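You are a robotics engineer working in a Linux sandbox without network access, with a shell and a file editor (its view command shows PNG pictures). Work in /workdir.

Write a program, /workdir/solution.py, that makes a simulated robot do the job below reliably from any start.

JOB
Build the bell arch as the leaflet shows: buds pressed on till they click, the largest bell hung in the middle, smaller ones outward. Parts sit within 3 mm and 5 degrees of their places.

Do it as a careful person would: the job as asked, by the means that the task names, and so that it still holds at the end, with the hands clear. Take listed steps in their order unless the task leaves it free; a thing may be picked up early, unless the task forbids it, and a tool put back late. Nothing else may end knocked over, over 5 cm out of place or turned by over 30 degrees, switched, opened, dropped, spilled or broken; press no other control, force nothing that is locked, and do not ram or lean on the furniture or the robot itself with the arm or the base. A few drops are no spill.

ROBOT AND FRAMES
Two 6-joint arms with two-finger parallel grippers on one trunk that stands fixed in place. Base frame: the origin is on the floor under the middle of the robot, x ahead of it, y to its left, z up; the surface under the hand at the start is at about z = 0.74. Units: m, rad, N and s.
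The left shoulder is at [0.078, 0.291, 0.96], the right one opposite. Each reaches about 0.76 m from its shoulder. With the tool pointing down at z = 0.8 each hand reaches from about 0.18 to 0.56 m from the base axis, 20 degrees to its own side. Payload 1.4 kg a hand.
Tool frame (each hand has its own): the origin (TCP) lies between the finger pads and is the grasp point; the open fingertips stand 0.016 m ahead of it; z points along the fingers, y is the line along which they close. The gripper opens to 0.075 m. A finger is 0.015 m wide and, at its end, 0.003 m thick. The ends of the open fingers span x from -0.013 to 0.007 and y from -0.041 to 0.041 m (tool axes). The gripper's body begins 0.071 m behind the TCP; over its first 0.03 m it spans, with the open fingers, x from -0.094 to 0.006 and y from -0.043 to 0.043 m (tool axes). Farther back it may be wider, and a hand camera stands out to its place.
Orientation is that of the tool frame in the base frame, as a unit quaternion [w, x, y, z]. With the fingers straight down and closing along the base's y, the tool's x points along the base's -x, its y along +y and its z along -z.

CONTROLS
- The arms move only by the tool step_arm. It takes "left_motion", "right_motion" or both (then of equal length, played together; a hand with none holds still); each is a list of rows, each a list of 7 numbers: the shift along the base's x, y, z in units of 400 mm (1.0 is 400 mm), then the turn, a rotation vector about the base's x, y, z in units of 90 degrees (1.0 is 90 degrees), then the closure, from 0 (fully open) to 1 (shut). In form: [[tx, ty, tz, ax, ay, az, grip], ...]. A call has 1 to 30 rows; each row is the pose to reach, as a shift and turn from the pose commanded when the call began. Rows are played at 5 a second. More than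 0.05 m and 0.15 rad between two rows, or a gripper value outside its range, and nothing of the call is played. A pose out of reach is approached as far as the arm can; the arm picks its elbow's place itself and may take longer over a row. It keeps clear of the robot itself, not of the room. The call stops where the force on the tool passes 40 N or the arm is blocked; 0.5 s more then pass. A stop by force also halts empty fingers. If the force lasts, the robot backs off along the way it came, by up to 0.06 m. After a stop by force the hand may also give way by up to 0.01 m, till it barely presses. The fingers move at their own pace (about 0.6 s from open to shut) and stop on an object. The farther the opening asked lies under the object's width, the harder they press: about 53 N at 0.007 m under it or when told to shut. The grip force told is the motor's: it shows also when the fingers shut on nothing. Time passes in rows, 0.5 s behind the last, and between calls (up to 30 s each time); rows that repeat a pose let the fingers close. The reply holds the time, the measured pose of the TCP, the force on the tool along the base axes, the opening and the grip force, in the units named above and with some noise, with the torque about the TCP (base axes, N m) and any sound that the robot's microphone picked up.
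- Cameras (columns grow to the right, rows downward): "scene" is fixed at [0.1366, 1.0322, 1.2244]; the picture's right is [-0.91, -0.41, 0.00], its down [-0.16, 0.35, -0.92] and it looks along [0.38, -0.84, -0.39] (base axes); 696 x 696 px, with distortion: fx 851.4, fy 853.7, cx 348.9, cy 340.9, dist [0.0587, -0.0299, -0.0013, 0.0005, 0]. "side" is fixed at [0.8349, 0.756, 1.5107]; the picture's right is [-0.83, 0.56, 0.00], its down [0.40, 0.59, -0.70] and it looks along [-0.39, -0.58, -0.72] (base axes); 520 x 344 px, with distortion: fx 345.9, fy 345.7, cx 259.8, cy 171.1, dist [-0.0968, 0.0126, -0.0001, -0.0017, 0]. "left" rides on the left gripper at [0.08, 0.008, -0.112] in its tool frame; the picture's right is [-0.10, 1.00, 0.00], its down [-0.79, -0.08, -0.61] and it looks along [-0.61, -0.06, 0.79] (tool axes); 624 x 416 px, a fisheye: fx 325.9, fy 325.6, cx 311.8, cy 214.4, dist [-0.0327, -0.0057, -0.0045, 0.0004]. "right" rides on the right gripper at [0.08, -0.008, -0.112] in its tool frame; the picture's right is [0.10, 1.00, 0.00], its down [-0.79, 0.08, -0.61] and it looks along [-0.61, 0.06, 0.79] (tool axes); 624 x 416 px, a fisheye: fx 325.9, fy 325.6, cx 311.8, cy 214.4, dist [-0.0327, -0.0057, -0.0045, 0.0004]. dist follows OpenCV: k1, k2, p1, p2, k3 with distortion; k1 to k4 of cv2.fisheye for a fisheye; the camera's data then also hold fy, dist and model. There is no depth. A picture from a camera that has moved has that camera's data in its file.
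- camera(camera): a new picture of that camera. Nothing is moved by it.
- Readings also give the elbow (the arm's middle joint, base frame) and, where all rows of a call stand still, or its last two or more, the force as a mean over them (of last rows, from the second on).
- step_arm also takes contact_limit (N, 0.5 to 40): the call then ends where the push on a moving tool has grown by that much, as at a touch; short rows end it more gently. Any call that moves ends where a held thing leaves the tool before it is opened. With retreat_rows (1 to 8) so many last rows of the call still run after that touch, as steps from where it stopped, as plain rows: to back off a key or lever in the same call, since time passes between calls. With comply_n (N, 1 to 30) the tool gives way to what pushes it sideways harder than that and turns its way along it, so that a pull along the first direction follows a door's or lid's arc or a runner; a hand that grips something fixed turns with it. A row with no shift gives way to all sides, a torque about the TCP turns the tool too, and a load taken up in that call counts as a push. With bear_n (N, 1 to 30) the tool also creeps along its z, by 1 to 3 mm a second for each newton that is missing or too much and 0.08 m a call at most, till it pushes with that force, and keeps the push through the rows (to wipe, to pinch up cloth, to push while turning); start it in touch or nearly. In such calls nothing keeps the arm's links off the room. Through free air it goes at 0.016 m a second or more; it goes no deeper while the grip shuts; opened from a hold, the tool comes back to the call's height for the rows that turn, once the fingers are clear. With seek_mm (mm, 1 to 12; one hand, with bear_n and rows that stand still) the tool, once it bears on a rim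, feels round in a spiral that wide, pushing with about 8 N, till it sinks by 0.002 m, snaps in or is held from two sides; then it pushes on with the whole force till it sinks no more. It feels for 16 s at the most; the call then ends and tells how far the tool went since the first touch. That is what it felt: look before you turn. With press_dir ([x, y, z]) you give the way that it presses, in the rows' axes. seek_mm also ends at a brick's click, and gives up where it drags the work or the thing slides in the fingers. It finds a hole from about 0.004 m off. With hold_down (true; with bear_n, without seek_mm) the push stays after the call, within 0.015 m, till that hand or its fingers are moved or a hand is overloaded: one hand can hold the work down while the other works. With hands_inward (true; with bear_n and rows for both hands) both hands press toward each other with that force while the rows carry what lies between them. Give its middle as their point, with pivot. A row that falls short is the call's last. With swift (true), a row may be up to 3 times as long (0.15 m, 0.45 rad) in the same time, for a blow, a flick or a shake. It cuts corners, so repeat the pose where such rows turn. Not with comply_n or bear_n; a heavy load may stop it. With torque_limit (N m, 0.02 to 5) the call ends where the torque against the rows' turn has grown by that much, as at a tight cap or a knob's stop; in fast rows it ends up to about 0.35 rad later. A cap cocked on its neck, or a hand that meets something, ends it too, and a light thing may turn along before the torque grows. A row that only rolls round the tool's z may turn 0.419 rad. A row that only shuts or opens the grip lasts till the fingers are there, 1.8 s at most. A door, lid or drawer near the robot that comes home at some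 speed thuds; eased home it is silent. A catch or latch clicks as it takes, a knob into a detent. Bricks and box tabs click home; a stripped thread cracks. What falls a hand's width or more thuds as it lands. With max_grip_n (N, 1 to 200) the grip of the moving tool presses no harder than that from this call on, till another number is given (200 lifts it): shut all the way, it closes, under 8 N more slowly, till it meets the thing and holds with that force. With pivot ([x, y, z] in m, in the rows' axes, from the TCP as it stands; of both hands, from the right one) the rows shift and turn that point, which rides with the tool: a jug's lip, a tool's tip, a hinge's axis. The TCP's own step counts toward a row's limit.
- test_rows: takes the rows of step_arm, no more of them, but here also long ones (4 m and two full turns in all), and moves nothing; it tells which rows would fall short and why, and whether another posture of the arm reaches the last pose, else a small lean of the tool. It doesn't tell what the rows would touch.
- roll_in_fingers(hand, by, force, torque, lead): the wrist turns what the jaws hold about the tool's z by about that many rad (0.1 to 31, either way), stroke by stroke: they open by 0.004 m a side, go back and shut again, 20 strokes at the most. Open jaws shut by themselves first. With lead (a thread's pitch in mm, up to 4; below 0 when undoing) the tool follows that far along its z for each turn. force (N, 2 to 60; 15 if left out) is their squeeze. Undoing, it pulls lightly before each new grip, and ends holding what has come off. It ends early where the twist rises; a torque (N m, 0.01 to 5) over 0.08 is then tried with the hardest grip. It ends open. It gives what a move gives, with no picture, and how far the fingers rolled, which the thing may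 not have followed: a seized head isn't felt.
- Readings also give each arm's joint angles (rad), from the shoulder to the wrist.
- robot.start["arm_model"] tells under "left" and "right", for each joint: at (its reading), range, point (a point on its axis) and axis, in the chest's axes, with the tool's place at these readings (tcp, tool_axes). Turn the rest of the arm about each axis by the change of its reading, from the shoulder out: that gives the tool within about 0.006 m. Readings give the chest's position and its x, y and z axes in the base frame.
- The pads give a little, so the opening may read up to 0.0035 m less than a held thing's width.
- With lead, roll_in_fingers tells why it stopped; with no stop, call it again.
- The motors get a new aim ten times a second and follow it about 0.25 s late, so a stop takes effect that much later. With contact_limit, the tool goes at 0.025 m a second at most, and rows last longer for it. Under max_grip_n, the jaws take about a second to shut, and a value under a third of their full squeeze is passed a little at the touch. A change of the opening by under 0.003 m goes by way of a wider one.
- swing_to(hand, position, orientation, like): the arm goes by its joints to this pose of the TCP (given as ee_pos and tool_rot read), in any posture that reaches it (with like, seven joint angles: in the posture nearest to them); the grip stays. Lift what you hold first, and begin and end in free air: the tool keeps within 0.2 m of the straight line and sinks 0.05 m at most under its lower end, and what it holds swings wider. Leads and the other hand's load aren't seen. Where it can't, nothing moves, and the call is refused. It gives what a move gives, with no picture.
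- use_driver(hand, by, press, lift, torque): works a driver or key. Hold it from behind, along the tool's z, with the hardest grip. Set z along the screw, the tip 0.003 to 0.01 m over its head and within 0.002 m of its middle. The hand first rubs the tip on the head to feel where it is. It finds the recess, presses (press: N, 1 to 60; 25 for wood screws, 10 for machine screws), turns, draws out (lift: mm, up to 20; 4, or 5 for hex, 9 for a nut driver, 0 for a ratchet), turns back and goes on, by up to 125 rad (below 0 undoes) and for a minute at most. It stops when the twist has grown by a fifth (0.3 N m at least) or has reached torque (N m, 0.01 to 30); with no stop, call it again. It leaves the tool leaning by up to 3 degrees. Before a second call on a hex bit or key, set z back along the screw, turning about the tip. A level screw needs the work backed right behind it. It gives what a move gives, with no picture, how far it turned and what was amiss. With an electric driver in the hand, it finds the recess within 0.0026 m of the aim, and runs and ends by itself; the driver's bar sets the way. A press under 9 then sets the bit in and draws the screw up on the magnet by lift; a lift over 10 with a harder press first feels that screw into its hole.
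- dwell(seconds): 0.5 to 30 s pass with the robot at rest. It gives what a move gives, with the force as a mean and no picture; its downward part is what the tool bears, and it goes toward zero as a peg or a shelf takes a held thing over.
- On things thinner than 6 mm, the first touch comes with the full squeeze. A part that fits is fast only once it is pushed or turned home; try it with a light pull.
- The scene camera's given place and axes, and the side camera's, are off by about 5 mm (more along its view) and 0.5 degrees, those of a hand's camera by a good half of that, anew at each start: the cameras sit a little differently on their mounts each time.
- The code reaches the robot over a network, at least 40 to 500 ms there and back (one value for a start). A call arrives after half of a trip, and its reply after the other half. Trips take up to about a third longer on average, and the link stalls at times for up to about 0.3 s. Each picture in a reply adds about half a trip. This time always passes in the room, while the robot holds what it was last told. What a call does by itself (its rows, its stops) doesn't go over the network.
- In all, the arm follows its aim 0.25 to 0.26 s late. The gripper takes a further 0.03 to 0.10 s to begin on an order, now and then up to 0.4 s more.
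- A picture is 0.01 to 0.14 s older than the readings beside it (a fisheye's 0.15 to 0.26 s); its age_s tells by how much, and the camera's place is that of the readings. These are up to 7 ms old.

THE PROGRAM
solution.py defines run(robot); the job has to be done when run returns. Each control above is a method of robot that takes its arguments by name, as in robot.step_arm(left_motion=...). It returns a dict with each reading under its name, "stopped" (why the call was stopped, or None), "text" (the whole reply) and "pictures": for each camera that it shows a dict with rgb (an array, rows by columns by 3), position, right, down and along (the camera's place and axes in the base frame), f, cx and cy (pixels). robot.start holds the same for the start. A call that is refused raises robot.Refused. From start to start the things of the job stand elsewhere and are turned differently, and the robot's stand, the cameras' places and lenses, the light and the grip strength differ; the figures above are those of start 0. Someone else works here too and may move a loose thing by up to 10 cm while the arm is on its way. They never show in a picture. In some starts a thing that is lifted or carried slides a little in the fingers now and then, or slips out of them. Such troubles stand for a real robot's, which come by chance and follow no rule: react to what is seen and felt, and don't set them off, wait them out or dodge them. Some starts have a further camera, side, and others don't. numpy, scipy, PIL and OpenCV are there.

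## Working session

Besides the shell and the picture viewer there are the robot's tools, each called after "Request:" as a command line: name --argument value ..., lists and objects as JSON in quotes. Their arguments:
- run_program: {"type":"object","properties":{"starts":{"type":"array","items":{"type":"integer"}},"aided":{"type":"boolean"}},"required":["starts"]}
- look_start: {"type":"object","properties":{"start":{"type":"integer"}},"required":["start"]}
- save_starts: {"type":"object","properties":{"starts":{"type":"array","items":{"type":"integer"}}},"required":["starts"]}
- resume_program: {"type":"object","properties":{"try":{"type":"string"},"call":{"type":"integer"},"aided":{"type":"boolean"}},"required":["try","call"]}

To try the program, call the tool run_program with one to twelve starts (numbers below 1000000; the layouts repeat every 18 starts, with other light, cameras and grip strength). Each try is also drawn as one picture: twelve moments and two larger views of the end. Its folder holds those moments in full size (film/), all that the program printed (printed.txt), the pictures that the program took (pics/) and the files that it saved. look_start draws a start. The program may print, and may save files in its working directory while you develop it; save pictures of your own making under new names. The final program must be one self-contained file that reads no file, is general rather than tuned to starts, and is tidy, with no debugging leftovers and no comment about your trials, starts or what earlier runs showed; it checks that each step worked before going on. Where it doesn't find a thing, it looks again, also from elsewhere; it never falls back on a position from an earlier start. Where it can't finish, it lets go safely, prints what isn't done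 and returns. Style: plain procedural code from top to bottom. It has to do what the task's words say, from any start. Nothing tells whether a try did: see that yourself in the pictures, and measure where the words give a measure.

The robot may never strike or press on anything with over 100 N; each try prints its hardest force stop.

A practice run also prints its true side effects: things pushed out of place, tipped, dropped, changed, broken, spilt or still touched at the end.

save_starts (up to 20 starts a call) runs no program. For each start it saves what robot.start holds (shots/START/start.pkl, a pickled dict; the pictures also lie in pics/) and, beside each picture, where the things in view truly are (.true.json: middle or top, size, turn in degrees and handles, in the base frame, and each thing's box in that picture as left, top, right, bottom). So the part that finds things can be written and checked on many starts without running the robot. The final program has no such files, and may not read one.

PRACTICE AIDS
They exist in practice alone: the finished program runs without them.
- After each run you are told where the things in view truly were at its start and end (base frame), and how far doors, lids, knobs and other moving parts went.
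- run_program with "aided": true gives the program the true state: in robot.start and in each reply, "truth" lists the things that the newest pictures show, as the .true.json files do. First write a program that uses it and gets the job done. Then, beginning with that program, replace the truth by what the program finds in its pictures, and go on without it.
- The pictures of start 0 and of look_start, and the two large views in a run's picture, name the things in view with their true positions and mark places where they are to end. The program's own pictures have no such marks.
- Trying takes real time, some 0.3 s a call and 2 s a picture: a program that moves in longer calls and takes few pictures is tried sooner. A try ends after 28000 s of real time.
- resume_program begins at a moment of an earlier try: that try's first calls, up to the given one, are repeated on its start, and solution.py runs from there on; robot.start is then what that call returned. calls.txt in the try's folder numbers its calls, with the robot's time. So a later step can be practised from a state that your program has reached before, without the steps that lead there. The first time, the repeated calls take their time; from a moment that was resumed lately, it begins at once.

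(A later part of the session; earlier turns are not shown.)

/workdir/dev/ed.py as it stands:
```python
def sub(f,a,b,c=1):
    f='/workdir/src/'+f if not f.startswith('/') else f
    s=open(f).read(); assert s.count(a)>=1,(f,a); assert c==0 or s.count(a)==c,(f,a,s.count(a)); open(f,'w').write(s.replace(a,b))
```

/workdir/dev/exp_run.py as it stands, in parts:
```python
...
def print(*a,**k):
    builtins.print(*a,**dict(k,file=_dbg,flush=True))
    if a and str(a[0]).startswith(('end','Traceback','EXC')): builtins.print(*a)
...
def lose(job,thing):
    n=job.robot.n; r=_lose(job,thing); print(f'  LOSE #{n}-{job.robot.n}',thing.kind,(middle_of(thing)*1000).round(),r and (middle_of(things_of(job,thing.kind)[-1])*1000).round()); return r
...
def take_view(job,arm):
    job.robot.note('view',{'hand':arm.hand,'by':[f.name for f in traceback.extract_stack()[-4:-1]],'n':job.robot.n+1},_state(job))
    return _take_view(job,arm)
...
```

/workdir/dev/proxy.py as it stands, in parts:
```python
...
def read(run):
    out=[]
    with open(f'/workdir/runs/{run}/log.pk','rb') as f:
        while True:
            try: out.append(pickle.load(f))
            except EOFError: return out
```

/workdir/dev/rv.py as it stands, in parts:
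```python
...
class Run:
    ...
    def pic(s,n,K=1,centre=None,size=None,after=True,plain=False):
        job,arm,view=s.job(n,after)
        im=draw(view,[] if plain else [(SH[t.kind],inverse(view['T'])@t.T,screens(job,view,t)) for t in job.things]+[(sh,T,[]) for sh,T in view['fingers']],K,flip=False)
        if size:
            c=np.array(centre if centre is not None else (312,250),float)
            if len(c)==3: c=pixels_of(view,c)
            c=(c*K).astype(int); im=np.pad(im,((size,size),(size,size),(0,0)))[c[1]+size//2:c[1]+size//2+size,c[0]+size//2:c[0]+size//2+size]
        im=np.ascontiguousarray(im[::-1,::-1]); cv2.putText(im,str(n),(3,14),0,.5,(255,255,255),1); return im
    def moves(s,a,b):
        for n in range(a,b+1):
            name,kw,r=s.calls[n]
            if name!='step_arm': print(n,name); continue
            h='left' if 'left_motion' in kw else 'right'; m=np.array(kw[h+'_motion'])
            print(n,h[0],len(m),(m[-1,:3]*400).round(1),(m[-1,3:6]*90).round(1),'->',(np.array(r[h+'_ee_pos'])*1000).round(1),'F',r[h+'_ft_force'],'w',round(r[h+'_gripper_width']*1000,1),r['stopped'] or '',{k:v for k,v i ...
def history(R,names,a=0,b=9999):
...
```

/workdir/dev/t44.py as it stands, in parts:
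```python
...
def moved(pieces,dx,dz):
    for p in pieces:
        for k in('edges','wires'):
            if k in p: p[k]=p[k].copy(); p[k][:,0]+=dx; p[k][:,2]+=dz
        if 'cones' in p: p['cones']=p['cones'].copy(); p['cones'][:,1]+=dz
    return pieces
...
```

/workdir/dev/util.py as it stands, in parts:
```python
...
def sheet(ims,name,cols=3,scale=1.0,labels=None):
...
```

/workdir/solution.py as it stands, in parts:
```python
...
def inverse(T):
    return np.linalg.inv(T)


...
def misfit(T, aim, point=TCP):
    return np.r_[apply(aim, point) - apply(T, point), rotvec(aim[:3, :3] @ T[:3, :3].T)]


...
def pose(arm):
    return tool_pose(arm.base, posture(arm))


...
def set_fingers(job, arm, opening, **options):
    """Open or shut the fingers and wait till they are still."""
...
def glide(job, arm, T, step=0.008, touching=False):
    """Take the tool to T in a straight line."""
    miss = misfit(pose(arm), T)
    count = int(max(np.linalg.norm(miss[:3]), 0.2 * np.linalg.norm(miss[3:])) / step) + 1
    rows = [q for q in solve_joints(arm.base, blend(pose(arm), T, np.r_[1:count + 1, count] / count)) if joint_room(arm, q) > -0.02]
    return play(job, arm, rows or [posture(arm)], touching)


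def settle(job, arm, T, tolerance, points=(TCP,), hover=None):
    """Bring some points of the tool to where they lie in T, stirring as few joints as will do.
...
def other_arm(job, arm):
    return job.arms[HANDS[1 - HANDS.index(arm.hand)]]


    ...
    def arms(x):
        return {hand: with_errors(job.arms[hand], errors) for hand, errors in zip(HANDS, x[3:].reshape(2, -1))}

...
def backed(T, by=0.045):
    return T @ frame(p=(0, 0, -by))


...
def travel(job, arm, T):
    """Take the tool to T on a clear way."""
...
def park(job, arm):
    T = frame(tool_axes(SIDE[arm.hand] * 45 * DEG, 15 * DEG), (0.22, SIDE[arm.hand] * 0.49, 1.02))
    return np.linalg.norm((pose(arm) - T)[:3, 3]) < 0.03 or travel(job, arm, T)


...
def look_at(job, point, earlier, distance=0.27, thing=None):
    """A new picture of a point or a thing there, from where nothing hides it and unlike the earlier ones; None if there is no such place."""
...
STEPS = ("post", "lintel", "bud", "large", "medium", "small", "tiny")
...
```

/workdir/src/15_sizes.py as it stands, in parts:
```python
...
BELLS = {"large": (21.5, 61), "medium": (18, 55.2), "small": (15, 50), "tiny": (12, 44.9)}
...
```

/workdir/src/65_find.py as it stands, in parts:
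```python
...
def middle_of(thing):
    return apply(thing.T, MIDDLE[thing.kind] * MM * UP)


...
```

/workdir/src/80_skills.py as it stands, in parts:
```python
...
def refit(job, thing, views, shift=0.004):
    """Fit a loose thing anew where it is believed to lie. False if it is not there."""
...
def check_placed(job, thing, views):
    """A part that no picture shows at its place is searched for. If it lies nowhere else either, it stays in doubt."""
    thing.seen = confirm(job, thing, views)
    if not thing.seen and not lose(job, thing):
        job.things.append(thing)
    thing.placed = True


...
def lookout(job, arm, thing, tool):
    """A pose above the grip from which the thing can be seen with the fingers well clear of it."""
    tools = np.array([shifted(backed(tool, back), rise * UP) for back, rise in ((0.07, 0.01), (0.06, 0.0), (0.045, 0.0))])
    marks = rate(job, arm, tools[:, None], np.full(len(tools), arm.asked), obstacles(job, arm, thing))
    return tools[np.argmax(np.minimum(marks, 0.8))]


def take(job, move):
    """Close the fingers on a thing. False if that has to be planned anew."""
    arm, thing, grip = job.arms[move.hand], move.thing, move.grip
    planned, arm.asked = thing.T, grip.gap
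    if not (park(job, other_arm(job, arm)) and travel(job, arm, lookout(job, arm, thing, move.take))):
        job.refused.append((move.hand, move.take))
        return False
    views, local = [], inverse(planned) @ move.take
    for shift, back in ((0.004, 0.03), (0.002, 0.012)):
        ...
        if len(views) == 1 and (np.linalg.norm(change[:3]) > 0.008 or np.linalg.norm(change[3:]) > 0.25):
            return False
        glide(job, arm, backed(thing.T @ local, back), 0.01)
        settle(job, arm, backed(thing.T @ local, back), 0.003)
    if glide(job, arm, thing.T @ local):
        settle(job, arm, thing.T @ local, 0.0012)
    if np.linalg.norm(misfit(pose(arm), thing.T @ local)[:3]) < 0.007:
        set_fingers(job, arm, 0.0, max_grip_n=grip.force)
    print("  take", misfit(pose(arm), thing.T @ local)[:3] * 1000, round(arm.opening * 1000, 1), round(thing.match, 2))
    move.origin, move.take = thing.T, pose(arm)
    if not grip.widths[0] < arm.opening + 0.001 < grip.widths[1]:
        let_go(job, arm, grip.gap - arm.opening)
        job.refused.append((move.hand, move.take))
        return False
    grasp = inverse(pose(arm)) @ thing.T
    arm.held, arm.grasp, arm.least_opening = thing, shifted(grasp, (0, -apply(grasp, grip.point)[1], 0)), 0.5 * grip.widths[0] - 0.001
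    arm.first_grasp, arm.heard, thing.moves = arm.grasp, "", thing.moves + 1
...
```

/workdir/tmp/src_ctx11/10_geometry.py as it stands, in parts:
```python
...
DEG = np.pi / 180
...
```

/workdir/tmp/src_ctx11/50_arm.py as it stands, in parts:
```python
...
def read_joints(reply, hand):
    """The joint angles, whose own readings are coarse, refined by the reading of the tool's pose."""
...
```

```bash
cd /workdir/dev; cat > t101.py <<'E'
from rv import *
R=Run('016_start74'); R.moves(661,674); 
for n in range(661,690):
    name,kw,r=R.calls[n]
    if name=='step_arm' and 'left_motion' in kw: print(n,(read_joints(r,'left')/DEG).round(),end=' ')
print(); history(R,['large'],640,760)
job,arm,view=R.job(min(k for k in R.views if k>=666)); print(arm.offsets/DEG)
sheet([R.pic(n,1) for n in R.views if 660<n<700][:6],'a',3,1)
E
python t101.py | cut -c1-330
```

```text
661 l 11 [13.4 42.8 10.9] [-40.8  24.4  -6.9] -> [383.8 469.  855.7] F [-6.2, -5.0, 0.2] w 60.7   
662 camera
663 l 7 [ -6.9 -29.4 -56.1] [-0.7  2.   0.8] -> [374.1 447.8 812.7] F [1.9, 2.7, 6.1] w 60.7   
664 l 3 [ 2.4 -2.   0.8] [ 0.8 -0.9 -0.3] -> [374.5 447.  812.9] F [2.1, 4.2, 7.0] w 60.7   
665 l 3 [ 0.3  0.2 -4.1] [ 0.  -0.7  0.4] -> [374.5 446.7 812.3] F [3.9, 6.5, 8.8] w 60.5   
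666 l 3 [ 3.4  2.8 -4. ] [-0.1 -1.6 -1.4] -> [374.9 447.  811.5] F [-2.6, 1.6, 9.3] w 60.7   
667 camera
668 l 4 [ -8.2  -9.5 -18.9] [ 1.9  3.5 -0.4] -> [372.  440.9 809.8] F [1.7, 5.0, 16.1] w 60.5   
669 l 4 [ 8.9 -1.5 -5.3] [-0.7 -2.8 -1.6] -> [373.9 438.1 809.5] F [-3.2, 1.9, 17.6] w 60.7   
670 l 4 [ 1.3  0.9 -7.2] [-0.4 -0.7  0. ] -> [375.6 439.  809. ] F [-2.6, 1.9, 19.2] w 60.7   
671 l 3 [ 2.5  0.5 -6.2] [-0.3 -0.7 -0.1] -> [375.6 439.2 808.5] F [-3.7, 1.9, 22.8] w 60.7   
672 l 3 [ 2.5  0.4 -5.9] [-0.3 -0.6 -0.1] -> [375.6 441.1 807.7] F [-4.3, 2.3, 24.7] w 60.8   
673 l 5 [ -1.  -10.4 -19.6] [0.6 0.1 2.4] -> [376.2 439.2 804.4] F [-0.7, 9.1, 31.5] w 60.8   
674 l 4 [  3.4  -2.4 -10.4] [ 0.1 -0.8 -2.8] -> [376.1 438.  800.9] F [-4.9, 6.8, 34.9] w 60.8   
661 [ 38.  55.  62.  84. -19.  18.] 663 [ 37.  56.  73.  75. -19.  21.] 664 [ 37.  56.  73.  75. -19.  21.] 665 [ 37.  55.  74.  74. -19.  21.] 666 [ 37.  55.  74.  74. -19.  21.] 668 [ 35.  54.  76.  73. -18.  22.] 669 [ 35.  54.  75.  73. -18.  22.] 670 [ 35.  55.  75.  73. -18.  22.] 671 [ 35.  55.  74.  73. -18.  22.] 672 [ 
640 ass bell [457, 701, 752] -4.0 107 | 653 ass bell [444, 702, 783] -4.0 107 | 655 ass bell [375, 436, 793] -27.0 105 | 660 ass bell [379, 431, 770] -29.0 107 | 698 ass bell [370, 421, 770] -12.0 107 | 732 ass bell [358, 418, 803] -10.0 107 | 734 ass bell [298, 373, 793] -24.0 104 | 739 ass bell [301, 368, 770] -24.0 107 | 750 
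[ 0.01  0.32 -0.53  1.37  0.66 -0.53]
```

View /workdir/tmp/a.png

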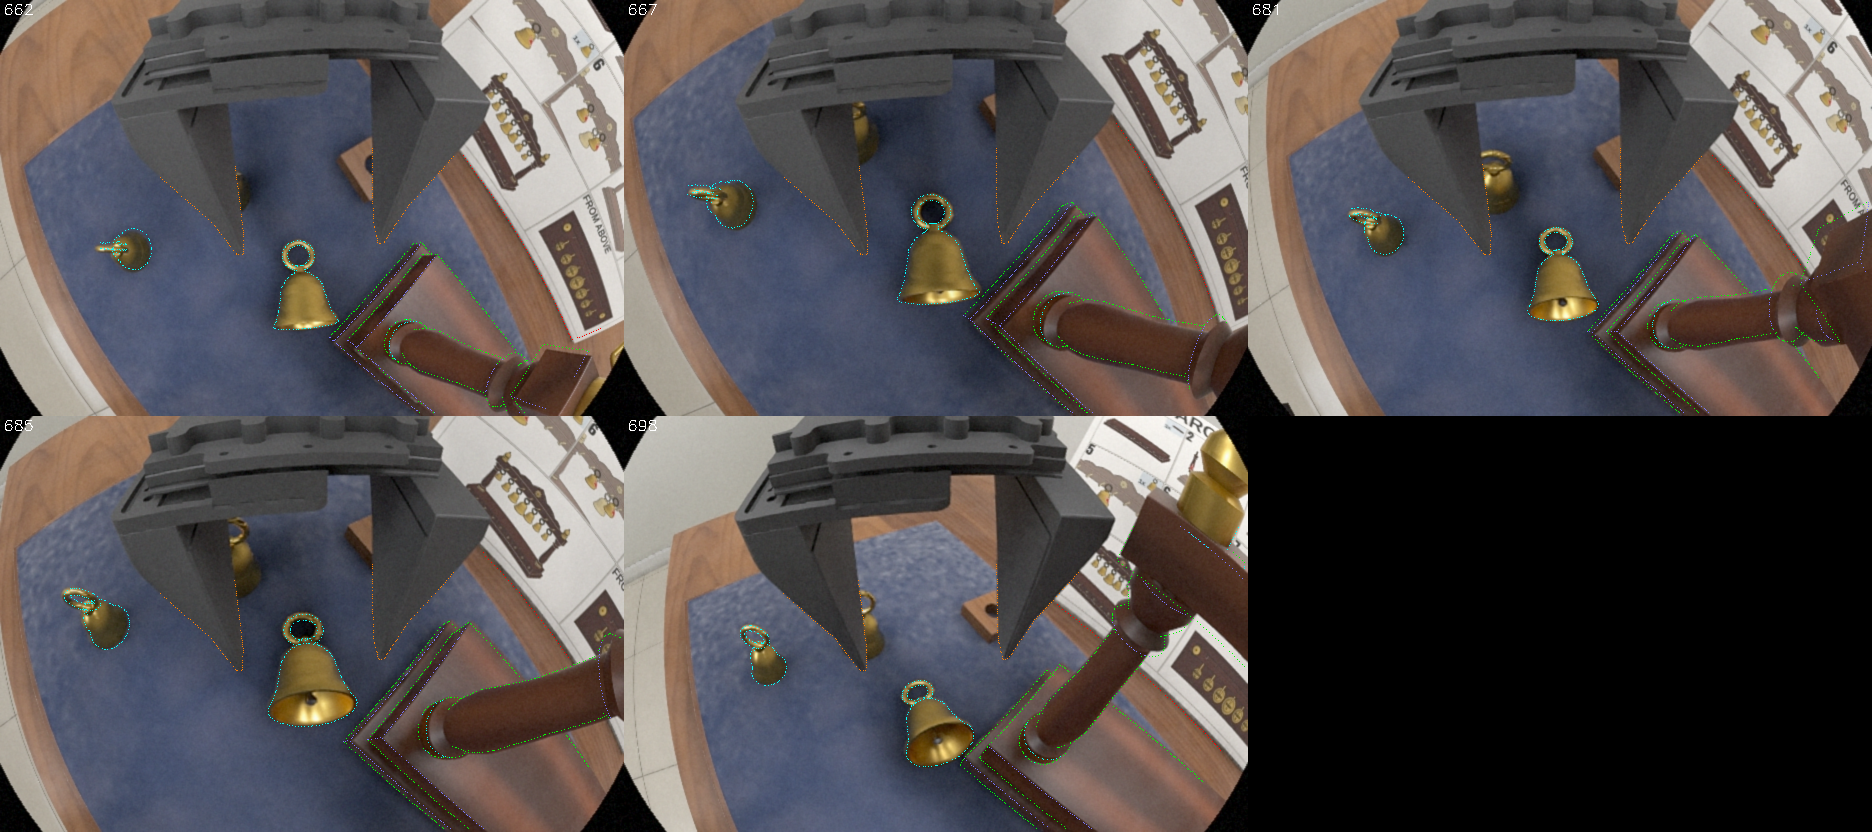

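```bash
cd /workdir; for d in runs/01[256]_start*; do echo -n "${d##*start}:$(head -1 $d/dbg.txt | sed 's/.*missing//') "; done; echo; cd dev; cat > t101.py <<'E'
from rv import *
R=Run('016_start74'); history(R,['medium'],0,900)
job=R.job(662)[0]; print([(t.kind,(middle_of(t)*1000).round()) for t in job.things if t.kind in BELLS])
E
python t101.py | cut -c1-900; grep -h "LOSE" ../runs/01[256]_start*/dbg.txt | cut -c1-90
```

```text
18: [] 19: [] 20: [] 22: [] 23: [] 25: ['small'] 26: [] 29: [] 31: [] 32: [] 34: [] 35: [] 38: [] 39: [] 41: [] 42: [] 43: [] 45: [] 46: [] 47: [] 48: [] 49: [] 50: [] 51: [] 54: [] 55: [] 56: [] 58: [] 62: [] 66: [] 68: [] 70: [] 71: [] 74: [] 84: [] 86: [] 
2 ass bell [492, -192, 786] 3.0 0 | 2 ass bell [347, 562, 786] -80.0 0 | 495 ass bell [360, 482, 786] -79.0 0 | 595 ass bell [365, 498, 786] -60.0 0 | 601 ass bell [368, 509, 786] -36.0 0 | 615 ass bell [369, 511, 786] -31.0 0 | 667 ass bell [369, 510, 786] -30.0 0 | 681 ass bell [373, 501, 786] -32.0 0 | 698 ass bell [364, 501, 786] -21.0 0 | 719 ass bell [373, 500, 786] -29.0 0 | 803 ass bell [375, 500, 821] -28.0 0 | 806 ass bell [493, 252, 915] -75.0 1 | 814 ass bell [470, 246, 909] -77.0 1 | 817 ass bell [471, 247, 905] -77.0 0 | 831 ass bell [494, -192, 816] 4.0 1 | 834 ass bell [375, -3, 804] -90.0 2 | 839 ass bell [376, -1, 786] -90.0 0 | 851 ass bell [376, 1, 819] -90.0 0 | 856 ass bell [513, 166, 916] -71.0 1 | 866 ass bell [488, 164, 911] -74.0 1 | 869 ass bell [488, 162, 905] -75.0 1 | 
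[('medium', array([346., 563., 772.])), ('tiny', array([289., -65., 770.])), ('medium', array([ 493., -193.,  772.])), ('small', array([273., -12., 771.])), ('small', array([285., 512., 770.])), ('large', array([375., 420., 777.])), ('tiny', array([ 356., -211.,  769.]))]
  LOSE #222-227 large [382. 182. 894.] [369. 246. 775.]
  LOSE #410-414 medium [ 448. -135.  842.] [ 475. -155.  774.]
  LOSE #439-444 medium [414. -60. 775.] [ 396. -130.  773.]
  LOSE #496-501 small [507. 367. 986.] [500. 413. 768.]
  LOSE #197-202 bud [398. -89. 906.] [ 336. -128.  769.]
  LOSE #613-617 small [511. 542. 770.] [531. 548. 771.]
  LOSE #59-64 post [448.  61. 773.] [448. -41. 773.]
  LOSE #64-69 post [448. -41. 773.] [447. 108. 773.]
  LOSE #362-367 bud [623. 506. 758.] [615. 502. 766.]
  LOSE #390-394 bud [477. 505. 770.] [476. 511. 773.]
  LOSE #705-709 tiny [ 494.  391. 1051.] [533. 428. 767.]
  LOSE #757-761 tiny [413. 445. 830.] [407. 440. 766.]
  LOSE #803-807 tiny [383. 444. 792.] [391. 450. 766.]
  LOSE #922-1007 tiny [495. 297. 898.] False
  LOSE #420-425 small [290. -49. 768.] [236. -79. 771.]
  LOSE #570-657 bud [410. 361. 957.] False
  LOSE #505-510 tiny [ 182. -188.  770.] [ 181. -191.  767.]
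  LOSE #346-350 medium [345. 387. 812.] [348. 393. 774.]
  LOSE #380-384 medium [ 630. -306.  761.] [ 620. -298.  771.]
  LOSE #489-493 small [605. 410. 850.] [618. 396. 770.]
  LOSE #547-552 tiny [ 439. -269.  769.] [ 478. -179.  765.]
  LOSE #307-311 large [447. 559. 922.] [481. 597. 754.]
  LOSE #341-353 large [485. 597. 757.] [502. 617. 755.]
  LOSE #564-568 tiny [ 440. -250.  768.] [ 526. -288.  769.]
  LOSE #211-215 bud [ 520. -249.  755.] [ 507. -339.  756.]
  LOSE #275-281 large [298. 360. 774.] [303. 310. 778.]
  LOSE #415-420 bud [ 520. -164.  776.] [ 524. -164.  772.]
  LOSE #515-519 medium [681. -17. 755.] [686.   5. 752.]
  LOSE #519-523 medium [686.   5. 752.] [687.  -0. 755.]
  LOSE #523-527 medium [687.  -0. 755.] [685.   3. 755.]
  LOSE #344-349 large [344. 258. 776.] [339. 286. 773.]
  LOSE #607-623 small [498.  86. 909.] [679. 145. 751.]
  LOSE #626-631 small [679. 145. 751.] [677. 139. 751.]
  LOSE #631-636 small [677. 139. 751.] [681. 140. 750.]
  LOSE #577-592 tiny [ 627.  127. 1147.] [561. 255. 750.]
  LOSE #266-271 large [350. 229. 900.] [165. 420. 758.]
  LOSE #274-279 large [165. 420. 758.] [167. 418. 759.]
  LOSE #279-285 large [167. 418. 759.] [166. 420. 758.]
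  LOSE #312-353 lintel [388. 197. 849.] [ 146. -130.  768.]
  LOSE #353-359 lintel [ 146. -130.  768.] [337. 296. 781.]
  LOSE #376-390 lintel [344. 291. 785.] [157.  -7. 777.]
  LOSE #390-434 lintel [157.  -7. 777.] [ 140. -144.  779.]
  LOSE #353-358 bud [ 533. -168.  816.] [ 510. -131.  771.]
  LOSE #528-533 bud [ 503. -131.  768.] [ 515. -128.  769.]
  LOSE #98-103 lintel [245. 197. 785.] [245. 196. 785.]
  LOSE #135-164 lintel [376. 202. 847.] [504. 698. 771.]
  LOSE #170-174 lintel [504. 698. 771.] [491.  34. 777.]
  LOSE #174-225 lintel [491.  34. 777.] [ 145. -220.  782.]
  LOSE #225-248 lintel [ 145. -220.  782.] [ 144. -419.  780.]
  LOSE #788-792 medium [346. 563. 772.] [373. 499. 772.]
  LOSE #249-253 large [423. 452. 775.] [386. 390. 777.]
```

```bash
cd /workdir/dev; cat > e1.py <<'E'
from ed import sub
s=open('/workdir/src/80_skills.py').read()
a=s.index('def take(job, move)'); b=s.index('    print("  take"')
new='''def look_round(job, point):
    """Look anew at the loose parts near a point, since one of them may have been moved."""
    view = look_at(job, point, [], 0.3)
    for thing in job.things if view else []:
        if thing.kind in STEPS and not thing.placed and np.linalg.norm(middle_of(thing) - point) < 0.2 and not refit(job, thing, [view]):
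            lose(job, thing)


def reach(job, arm, T, tolerance):
    """Take the tool straight to T. False if something holds it up."""
    if glide(job, arm, T, 0.01) and np.linalg.norm(misfit(pose(arm), T)[:3]) < 0.011:
        settle(job, arm, T, tolerance)
    return np.linalg.norm(misfit(pose(arm), T)[:3]) < 0.008


def approach(job, arm, move):
    """Bring the open fingers from the lookout round a thing, going by pictures. Returns the tool's aim, or None."""
    thing, planned, above, views = move.thing, move.thing.T, pose(arm), []
    for back, shift in ((0.03, 0.004), (0.012, 0.002), (0.0, 0.0)):
        views += [take_view(job, arm)] if shift else []
        seen = not shift or refit(job, thing, views, shift)
        change, tool = misfit(planned, thing.T, move.grip.point), thing.T @ inverse(planned) @ move.take
        if len(views) == 1 and (np.linalg.norm(change[:3]) > 0.008 or np.linalg.norm(change[3:]) > 0.25):
            return None
        if not (seen and reach(job, arm, backed(tool, back), 0.003 if back else 0.0012)):
            break
    else:
        return tool
    glide(job, arm, above, 0.012)
    job.refused.append((move.hand, move.take))
    print("  blocked" if seen else "  unseen")
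    if seen:
        look_round(job, middle_of(thing))
    elif thing.placed:
        check_placed(job, thing, views)
    else:
        lose(job, thing)
    return None


def take(job, move):
    """Close the fingers on a thing. False if that has to be planned anew."""
    arm, thing, grip = job.arms[move.hand], move.thing, move.grip
    arm.asked = grip.gap
    if not (park(job, other_arm(job, arm)) and travel(job, arm, lookout(job, arm, thing, move.take))):
        job.refused.append((move.hand, move.take))
        return False
    tool = approach(job, arm, move)
    if tool is None:
        return False
    set_fingers(job, arm, 0.0, max_grip_n=grip.force)
'''
s=s[:a]+new+s[b:].replace('misfit(pose(arm), thing.T @ local)[:3] * 1000, round(arm.opening','misfit(pose(arm), tool)[:3] * 1000, round(arm.opening')
open('/workdir/src/80_skills.py','w').write(s)
E
python e1.py; cd ..; cat dev/cfg.py; ./build.sh dev/exp_run.py; python -m pyflakes solution.py 2>&1 | head; cd dev; grep -h "^  take" ../runs/01[56]_start*/dbg.txt | tr -d '[]' | awk '{d=sqrt($2*$2+$3*$3+$4*$4); if(d>4.5) print d, $5}' | sort -n | tr '\n' ';'; time python t24.py 8 16 17 2
```

```text
resume=None
2443 solution.py
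python3.13: No module named pyflakes
4.57384 0.0;4.69148 14.3;4.88057 32.8;5.12348 14.2;5.3301 21.5;5.43139 21.3;5.43507 14.2;5.56058 20.5;5.62139 14.1;5.66127 14.3;5.68683 14.2;5.99166 21.8;6.05723 14.2;6.11065 34.6;6.26179 14.3;7.31642 14.1;7.57694 22.6;7.77753 14.1;9.07579 21.0;9.14658 14.1;9.84937 21.2;11.3088 0.0;13.6971 31.7;17.1889 0.0;17.53 20.9;19.9685 0.0;35.4939 0.0;8 28s poLp20 po_Lb114(1.3) po~Rp50(0.7) poLp10 li~Lc0 liLh35 buLb30 buLb20 laLr30 meLr30 me~Rr30 meLr30 smLr30 sm~Lr10 smLr30 tiLr30 tiRr40
16 62s bu_Ls121(1.5) poLp20 po_Lb107(1.6) poLb65(0.9) li~Lc0 liLh35 buRb30 bu_Ls100(1.4) bu~Ls58p14(0.8) buLb30 laLr30 meLr30 meLr20 smLr30 smLr30 tiLr30 ti~Lr0 tiLr40
17 82s poLp20 poLp20 li~Lc0 liLh35 buLb30 buLb30 la_Ls114(1.6) la~Ls65p12(1.0) laLr30 meLr30 me_Rs114(1.5) me~Ls-58p-21(1.0) meLr30 sm~Lr10 smLr30 sm~Lr-20(0.7) smRr30 tiRr40 ti~Ls-20p-10(1.2) tiLr40
2 57s poLp27 poRb58 li~Lc0 liLh16 buLb30 bu_Rs121(1.3) bu~Ls58p14(0.9) buLb30 la_Ls121(1.3) la~Ls72p22(1.1) laLr20 meLr20 me~Rr30(0.6) meLr20 smLr30 smLr20 tiLr20 ti~Rr30(0.6) tiLr20
real	3m50.900s
user	3m44.596s
sys	0m1.297s
```

```bash
cd /workdir/dev; cat > t107.py <<'E'
import glob,sys,re,numpy as np
for d in sorted(glob.glob(f'../runs/{sys.argv[1]}_start*')):
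    L=open(d+'/dbg.txt').read().split('\n')
    for k,l in enumerate(L):
        if l.startswith('  take'):
            v=np.array(re.findall(r'-?\d+\.?\d*',l),float)
            if np.linalg.norm(v[:3])>7: print(d[-7:],L[k-1][:90],l)
E
python t107.py '01[256]'
```

```text
start18 #286 t538 r761 medium rest right skirt 128 p0.0 m1.5 from [ 620. -153.  748.]   take [-10.3  -3.   -8.7] 26.9 0.52
start20 #444 t829 r1187 medium goal 1 left ring 20 p0.0 m0.5 from [ 396. -130.  773.]   take [-4.4  4.8 -8.3] 21.1 0.71
start23 #28 t43 r110 small rest right ring 40 p0.0 m0.5 from [633. -33. 771.]   take [-2.6 -1.  -9.1] 21.1 0.66
start32   hitch 1.48 left 34.881546511983196   take [-2.6 -0.6 -6.5] 14.3 0.58
start32 #711 t1254 r1723 tiny rest left rim 0 p0.0 m1.9 from [533. 428. 767.]   take [-6.2 -2.2 -4.5] 21.6 0.62
start39 #468 t757 r1477 tiny goal -3 right skirt 86 p34.0 m1.0 from [ 264. -270.  769.]   take [-7.  -2.  -2.1] 22.6 0.68
start42 #314 t541 r1074 large rest left skirt 149 p0.0 m1.2 from [481. 597. 754.]   take [13.1  8.4  7.3] 0.0 0.39
start45 #335 t542 r1110 small goal -2 right ring 40 p0.0 m0.5 from [562. -30. 752.]   take [-11.1  -4.5 -12.8] 20.9 0.38
start48 #45 t106 r405 medium rest right rim 0 p0.0 m18.4 from [680. -17. 754.]   take [ 1.8  1.2 11.1] 0.0 0.59
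start50 #479 t790 r1547 medium rest right ring 30 p0.0 m0.7 from [ 624. -233.  771.]   take [-4.8 -0.2 -7.7] 21.0 0.59
start56 #323 t601 r1059 large rest left skirt 121 p0.0 m1.4 from [456. 690. 754.]   take [ -5.1  -5.2 -11.6] 31.7 0.53
start66 #713 t1098 r2072 small goal -2 left ring 20 p0.0 m0.4 from [614. 440. 768.]   take [-3.4 -0.9 -9.2] 21.2 0.64
start74 #660 t1177 r2012 large rest left skirt 79 p30.0 m0.9 from [375. 420. 777.]   take [ -0.1  -5.9 -35. ] 0.0 0.7
start74 #679 t1221 r2096 large rest left skirt 93 p0.0 m1.4 from [373. 418. 773.]   take [-17.3  -7.2  -6.9] 0.0 0.66
start86   hitch 1.48 left 34.74046260611859   take [-2.8 -0.9 -7.2] 14.1 0.57
start86   hitch 1.39 right 34.00000000000001   take [-4.6 -2.5 -7.5] 14.1 0.57
start86   hitch 1.47 left 34.00000000000001   take [-2.7 -0.  -6.8] 14.1 0.55
```

```bash
cd /workdir/dev; cat > t101.py <<'E'
from rv import *
for name,a in (('016_start66',713),('016_start56',323),('015_start45',335),('015_start50',479)):
    R=Run(name); vs=[n for n in R.views if n>a][:3]; print(name); R.moves(vs[1],vs[2]-1); job,arm,view=R.job(vs[1],True); print((arm.read/DEG).round())
E
python t101.py | cut -c1-140
```

```text
016_start66
720 camera
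721 l 3 [ 17.4  -2.9 -10. ] [ 1.3 -1.6  1.8] -> [610.7 441.5 819.6] F [-9.2, -1.5, 0.0] w 41.4   
722 l 3 [-8.7 -6.2 -8.1] [-1.7  1.6 -0.6] -> [600.7 437.8 800.2] F [0.5, 1.2, 0.7] w 41.4   
723 l 3 [ 1.5  5.4 16.1] [1.6 0.  0.7] -> [608.6 439.8 819.9] F [-8.1, -2.6, -0.5] w 41.4   
724 l 3 [  9.8   8.3 -17.3] [-1.2 -2.1  0.3] -> [616.6 445.4 812.3] F [-7.4, -2.4, 0.2] w 41.4   
725 l 3 [-9.7 -2.5 -9.2] [-0.5  2.  -0. ] -> [606.8 442.2 792.2] F [-6.1, -1.6, -0.7] w 41.4   
726 l 3 [ 2.6  0.7 14.3] [ 0.1 -0.4  0. ] -> [613.3 443.9 811.4] F [-9.9, -3.1, 0.1] w 41.4   
727 l 3 [ -3.8   3.8 -13.7] [1.3 0.7 0.6] -> [607.3 443.8 793.5] F [6.7, 2.2, 1.5] w 41.4   
728 l 3 [ 4.9 -3.5 17.6] [-1.3 -1.  -0.6] -> [616.8 445.2 814.7] F [5.0, 0.9, 1.3] w 41.4   
729 l 2 [-0. -0. -0.] [-0.  0.  0.] -> [614.6 444.7 815.3] F [-1.6, -0.2, 0.1] w 21.2   {'max_grip_n': 20.0}
730 l 2 [-0.3 -0.1 -0.3] [-0.   0.1  0. ] -> [614.6 444.7 815.3] F [-1.9, -0.6, 0.1] w 21.2   {'max_grip_n': 20.0}
731 l 6 [ 0.5 -0.  35.6] [ 0.1 -0.2 -0. ] -> [615.7 444.8 853.6] F [-7.0, -2.3, -1.0] w 21.2   
[14. 62. 46. 50.  2.  3.]
016_start56
329 camera
330 l 3 [  4.7   6.2 -22. ] [ 0.4 -1.4  0.6] -> [447.7 691.9 779.4] F [0.0, -1.1, 1.7] w 60.5   
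331 l 3 [4.5 9.7 9.6] [ 1.3 -1.9 -2. ] -> [448.1 697.  782.5] F [-4.6, -6.0, 2.0] w 60.5   
332 l 3 [13.5  2.6 -6.4] [2.4 0.6 1.1] -> [456.5 704.6 777. ] F [-6.0, -4.6, 1.1] w 60.5   
333 l 3 [ -9.9 -17.8  -7.3] [-4.4  1.9 -0.1] -> [451.8 697.2 771.1] F [-1.0, 1.0, 1.2] w 60.5   
334 l 2 [3.6 3.9 5.1] [ 0.8 -0.7  0. ] -> [451.  695.5 772.4] F [-4.7, -4.3, 0.4] w 48.6   {'max_grip_n': 20.0}
335 l 2 [1.2 1.3 1.8] [ 0.3 -0.2  0. ] -> [454.  698.3 777.6] F [-6.3, -5.1, 0.3] w 31.7   {'max_grip_n': 20.0}
336 l 2 [3.4 3.7 5. ] [ 0.7 -0.7  0. ] -> [456.8 701.  781.6] F [-6.0, -6.1, 1.2] w 31.7   {'max_grip_n': 20.0}
337 l 6 [-18.3  10.   63.8] [ 1.8 -0.8 -0.6] -> [443.3 702.4 816.9] F [5.8, 6.8, -2.4] w 31.7   
[48. 63. 50. 48.  1. 37.]
015_start45
342 camera
343 r 1 [-10.2   2.1 -17.9] [-1.3  3.2 -0.6] -> [569.7 -40.6 814.7] F [-4.5, -1.5, 0.9] w 41.4   
344 r 4 [ -3.1   6.8 -16.9] [-0.6 -0.   0.1] -> [561.2 -35.  785. ] F [2.8, -0.2, 1.0] w 41.4   
345 r 3 [ 5.8  0.2 20.2] [-0.1 -1.7 -0.1] -> [570.1 -34.1 809.2] F [-3.4, -2.6, 1.2] w 41.4   
346 r 3 [ -5.3   3.2 -14.8] [1.3 1.6 0.4] -> [559.9 -37.2 780.3] F [3.8, 1.0, -0.4] w 41.4   
347 r 3 [ 5.2  1.8 22.1] [ 0.6 -2.3  1.1] -> [569.9 -33.4 806.2] F [1.0, 0.5, -0.6] w 41.4   
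348 r 1 [ -7.6   2.3 -18. ] [-0.5  2.9 -0.9] -> [569.9 -29.1 810.9] F [0.0, -0.9, 1.9] w 41.4   
349 r 4 [ -3.2   2.2 -22.8] [ 0.9  1.1 -0. ] -> [559.7 -29.9 763.9] F [6.2, 0.6, -0.1] w 41.4   
350 r 3 [ 6.   2.4 25.8] [ 0.7 -1.7 -0. ] -> [567.8 -26.7 801.1] F [-2.1, -1.1, 1.1] w 41.4   
351 r 3 [ -2.   -1.  -17.1] [-0.3  0.   1.1] -> [558.2 -29.2 778.2] F [5.8, 0.1, 2.8] w 41.4   
352 r 3 [11.3 -0.5  9.1] [-0.6 -3.  -0.4] -> [579.1 -21.9 807.1] F [-1.4, -0.7, 1.2] w 41.4   
353 r 2 [5.8 2.3 9.3] [ 0.6 -1.6  0. ] -> [573.1 -23.  792.3] F [-5.4, -3.1, -0.7] w 26.8   {'max_grip_n': 20.0}
354 r 2 [-6.  -2.4 -9.2] [-0.6  1.6  0. ] -> [574.6 -22.3 797.1] F [2.5, 0.7, 1.4] w 20.9   {'max_grip_n': 20.0}
355 r 2 [-0. -0. -0.] [-0.  0.  0.] -> [574.7 -22.3 797.1] F [2.9, 0.5, 1.4] w 20.9   {'max_grip_n': 20.0}
356 r 1 [2.5 0.9 8.7] [ 0.2 -0.6  0. ] -> [575.5 -22.4 803. ] F [-3.5, -2.2, 0.7] w 20.9   
[19. 78. 21. 70. 40. 79.]
015_start50
485 camera
486 r 3 [  1.    9.8 -16.6] [ 0.9  1.  -5.2] -> [ 618.3 -235.9  826.7] F [-1.2, -0.5, 0.8] w 41.4   
487 r 3 [ 0.4 -0.9  0.6] [-0.1 -0.4 -0.6] -> [ 617.4 -236.3  821. ] F [2.6, 0.0, 1.3] w 41.4   
488 r 3 [ 7.2 11.  -1.4] [1.8 0.1 1.1] -> [ 625.4 -231.8  818.6] F [-9.4, -1.0, 0.3] w 41.4   
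489 r 3 [-1.4 -6.6 -7.2] [-2.1 -1.1  0.6] -> [ 617.8 -231.8  805.1] F [-0.2, -0.5, 1.1] w 41.4   
490 r 3 [ 4.5 -0.  10.9] [-0.1 -0.4 -0.1] -> [ 625.3 -231.6  815.9] F [-7.7, -1.4, -0.8] w 41.4   
491 r 3 [-13.5  -0.1 -13.4] [ 0.5  3.  -1.5] -> [ 616.1 -232.   805. ] F [-2.5, -1.1, 1.0] w 41.4   
492 r 3 [11.7  0.9 13.3] [ 0.2 -2.2  0. ] -> [ 623.4 -231.4  815.5] F [-8.2, -0.9, -0.2] w 41.4   
493 r 2 [-0. -0. -0.] [-0.  0. -0.] -> [ 625.6 -231.3  819.1] F [-3.4, -1.4, 1.1] w 21.0   {'max_grip_n': 20.0}
494 r 2 [-0. -0. -0.] [-0.  0. -0.] -> [ 625.6 -231.2  819.1] F [-4.9, -0.7, 1.9] w 21.0   {'max_grip_n': 20.0}
495 r 6 [ 8.7  0.6 62.1] [ 0.2 -3.1 -0. ] -> [ 626.8 -230.9  846.8] F [1.6, -0.5, -3.8] w 21.0   
[ 2. 54. 61. 40. 22. 46.]
```

```bash
cd /workdir/dev; cat t75.py; python t75.py 016_start66:715:731 015_start50:486:493 | cut -c1-200
```

```text
from rv import *
def track(R):
    """true commanded joints by integrating rows; returns per call (hand, cmd rows, read)"""
    st=R.L[0][2]; C={h:tool_pose(arm_base(h),read_joints(st,h)) for h in HANDS}; rd={h:read_joints(st,h) for h in HANDS}; out={}
    for n,(name,kw,r) in R.calls.items():
        if name!='step_arm': continue
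        h='left' if 'left_motion' in kw else 'right'; m=np.array(kw[h+'_motion'])
        T=frame(rotation(m[:,3:6]*np.pi/2)@C[h][:3,:3],C[h][:3,3]+0.4*m[:,:3]); q=read_joints(r,h); q0=solve_joints(arm_base(h),C[h])
        whole=not r['stopped'] and not any(' hand ' in k for k in r)
        C[h]=T[-1] if whole else tool_pose(arm_base(h),q)
        out[n]=(h,q0,solve_joints(arm_base(h),T),rd[h],q,whole); rd[h]=q
    return out
if __name__=='__main__':
  np.set_printoptions(precision=1,suppress=True,sign=' ')
  for spec in sys.argv[1:]:
    run,a,b=spec.split(':'); R=Run(run); o=track(R); print(spec)
    for n in range(int(a),int(b)+1):
        if n in o:
            h,c0,c,r0,r,w=o[n]; print(n,len(c),'read',r[1:4]/DEG,'dcmd',(c[-1]-c0)[:5]/DEG,'dread',(r-r0)[:5]/DEG,'lag',(c[-1]-r)[:5]/DEG)
        elif n in R.views:
            arm=R.views[n]['state']['arms'][R.views[n]['hand']]; print(n,'believed lag',(arm.command-arm.read)[:5]/DEG)
016_start66:715:731
715 believed lag [ 0.2  1.5 -1.6  1.1 -0.7]
716 6 read [ 61.2  45.5  49.4] dcmd [ 0.3  6.8 -2.5 -5.7 -1.3] dread [ 0.2  6.5 -2.8 -3.8 -1.3] lag [ 0.1  1.5 -1.1 -1.  -0.6]
717 3 read [ 61.7  46.3  49.1] dcmd [-0.  -0.8  3.  -0.5 -0.3] dread [-0.   0.5  0.8 -0.3 -0.1] lag [ 0.2  0.2  1.1 -1.2 -0.8]
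718 3 read [ 61.2  44.7  49.9] dcmd [-0.   0.  -3.2  2.6  0. ] dread [-0.  -0.5 -1.6  0.8 -0.1] lag [ 0.2  0.7 -0.5  0.6 -0.7]
719 3 read [ 61.7  45.9  49.5] dcmd [ 0.  -0.   3.1 -2.7 -0. ] dread [ 0.   0.5  1.2 -0.4 -0. ] lag [ 0.2  0.2  1.4 -1.7 -0.7]
720 believed lag [ 0.3  0.5  1.  -1.5 -0.8]
721 3 read [ 64.6  42.9  48.3] dcmd [-1.1  4.  -5.  -0.8  2. ] dread [-0.4  2.9 -3.  -1.2  0.9] lag [-0.5  1.3 -0.6 -1.3  0.4]
722 3 read [ 65.2  45.6  47.5] dcmd [-0.  -0.6  2.5  0.  -1.4] dread [-0.   0.6  2.7 -0.8 -0.3] lag [-0.5  0.1 -0.8 -0.4 -0.7]
723 3 read [ 64.5  42.9  49. ] dcmd [ 0.  -0.  -3.5  3.2  1.7] dread [-0.1 -0.7 -2.7  1.5  0.3] lag [-0.4  0.8 -1.6  1.3  0.7]
724 3 read [ 67.   40.1  48.3] dcmd [ 1.1  2.7 -1.  -3.4 -1.9] dread [ 0.5  2.4 -2.8 -0.7 -0.5] lag [ 0.2  1.   0.2 -1.4 -0.7]
725 3 read [ 67.4  43.2  47. ] dcmd [-0.  -0.4  2.4  0.  -0. ] dread [-0.   0.5  3.1 -1.3 -0.1] lag [ 0.3  0.2 -0.6 -0.2 -0.6]
726 3 read [ 66.9  40.2  49. ] dcmd [ 0.   0.  -3.2  2.8  0. ] dread [ 0.  -0.6 -3.   2.  -0.1] lag [ 0.2  0.7 -0.8  0.7 -0.5]
727 3 read [ 67.8  42.2  47.6] dcmd [-0.  -0.1  3.2 -2.8  1.6] dread [ 0.   0.9  2.  -1.4  0.4] lag [ 0.2 -0.2  0.4 -0.7  0.6]
728 3 read [ 67.1  39.2  49.1] dcmd [ 0.  -0.  -3.9  3.3 -1.6] dread [-0.  -0.6 -3.1  1.4 -0.3] lag [ 0.2  0.4 -0.4  1.1 -0.6]
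729 2 read [ 66.9  39.3  49.6] dcmd [-0.  0.  0.  0. -0.] dread [ 0.  -0.2  0.1  0.5  0. ] lag [ 0.2  0.6 -0.6  0.6 -0.7]
730 2 read [ 66.9  39.3  49.6] dcmd [-0.   0.   0.1  0.  -0. ] dread [ 0. -0.  0.  0.  0.] lag [ 0.2  0.6 -0.5  0.6 -0.7]
731 6 read [ 66.3  32.   56.8] dcmd [-0.   0.3 -8.6  8.1  0. ] dread [-0.  -0.6 -7.3  7.2 -0. ] lag [ 0.2  1.5 -1.8  1.5 -0.6]
015_start50:486:493
486 3 read [ 54.7  62.2  36. ] dcmd [ 1.2  1.1  1.9 -4.4 -1.9] dread [ 1.2  0.6  1.7 -4.1 -2. ] lag [ 0.5  1.3  1.1 -1.5 -0.7]
487 3 read [ 54.7  63.4  34.5] dcmd [ 0.  -0.4  0.8 -0.9 -0.4] dread [ 0.   0.   1.3 -1.5 -0.3] lag [ 0.4  0.9  0.7 -0.9 -0.8]
488 3 read [ 56.5  61.   34.3] dcmd [ 0.5  2.5 -4.3  1.6  1.9] dread [ 0.3  1.8 -2.5 -0.2  0.4] lag [ 0.7  1.6 -1.1  0.9  0.6]
489 3 read [ 56.7  63.2  33.2] dcmd [-0.1 -0.7  3.  -2.6 -1.7] dread [ 0.2  0.2  2.2 -1.1 -0.5] lag [ 0.4  0.7 -0.4 -0.6 -0.6]
490 3 read [ 56.5  61.5  33.7] dcmd [ 0.   0.  -2.5  2.1 -0.1] dread [ 0.  -0.2 -1.7  0.5 -0.2] lag [ 0.4  0.9 -1.1  1.  -0.5]
491 3 read [ 56.8  63.   33.9] dcmd [ 0.  -0.   2.4 -0.  -0. ] dread [-0.   0.2  1.5  0.2  0.1] lag [ 0.4  0.6 -0.2  0.8 -0.6]
492 3 read [ 56.5  61.5  34.2] dcmd [ 0.   0.  -2.5  0.3  0. ] dread [ 0.  -0.2 -1.5  0.3 -0.1] lag [ 0.3  0.9 -1.2  0.8 -0.5]
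493 2 read [ 56.6  60.6  34.7] dcmd [-0.  0.  0.  0. -0.] dread [-0.   0.1 -0.9  0.5  0. ] lag [ 0.4  0.8 -0.3  0.3 -0.5]
```

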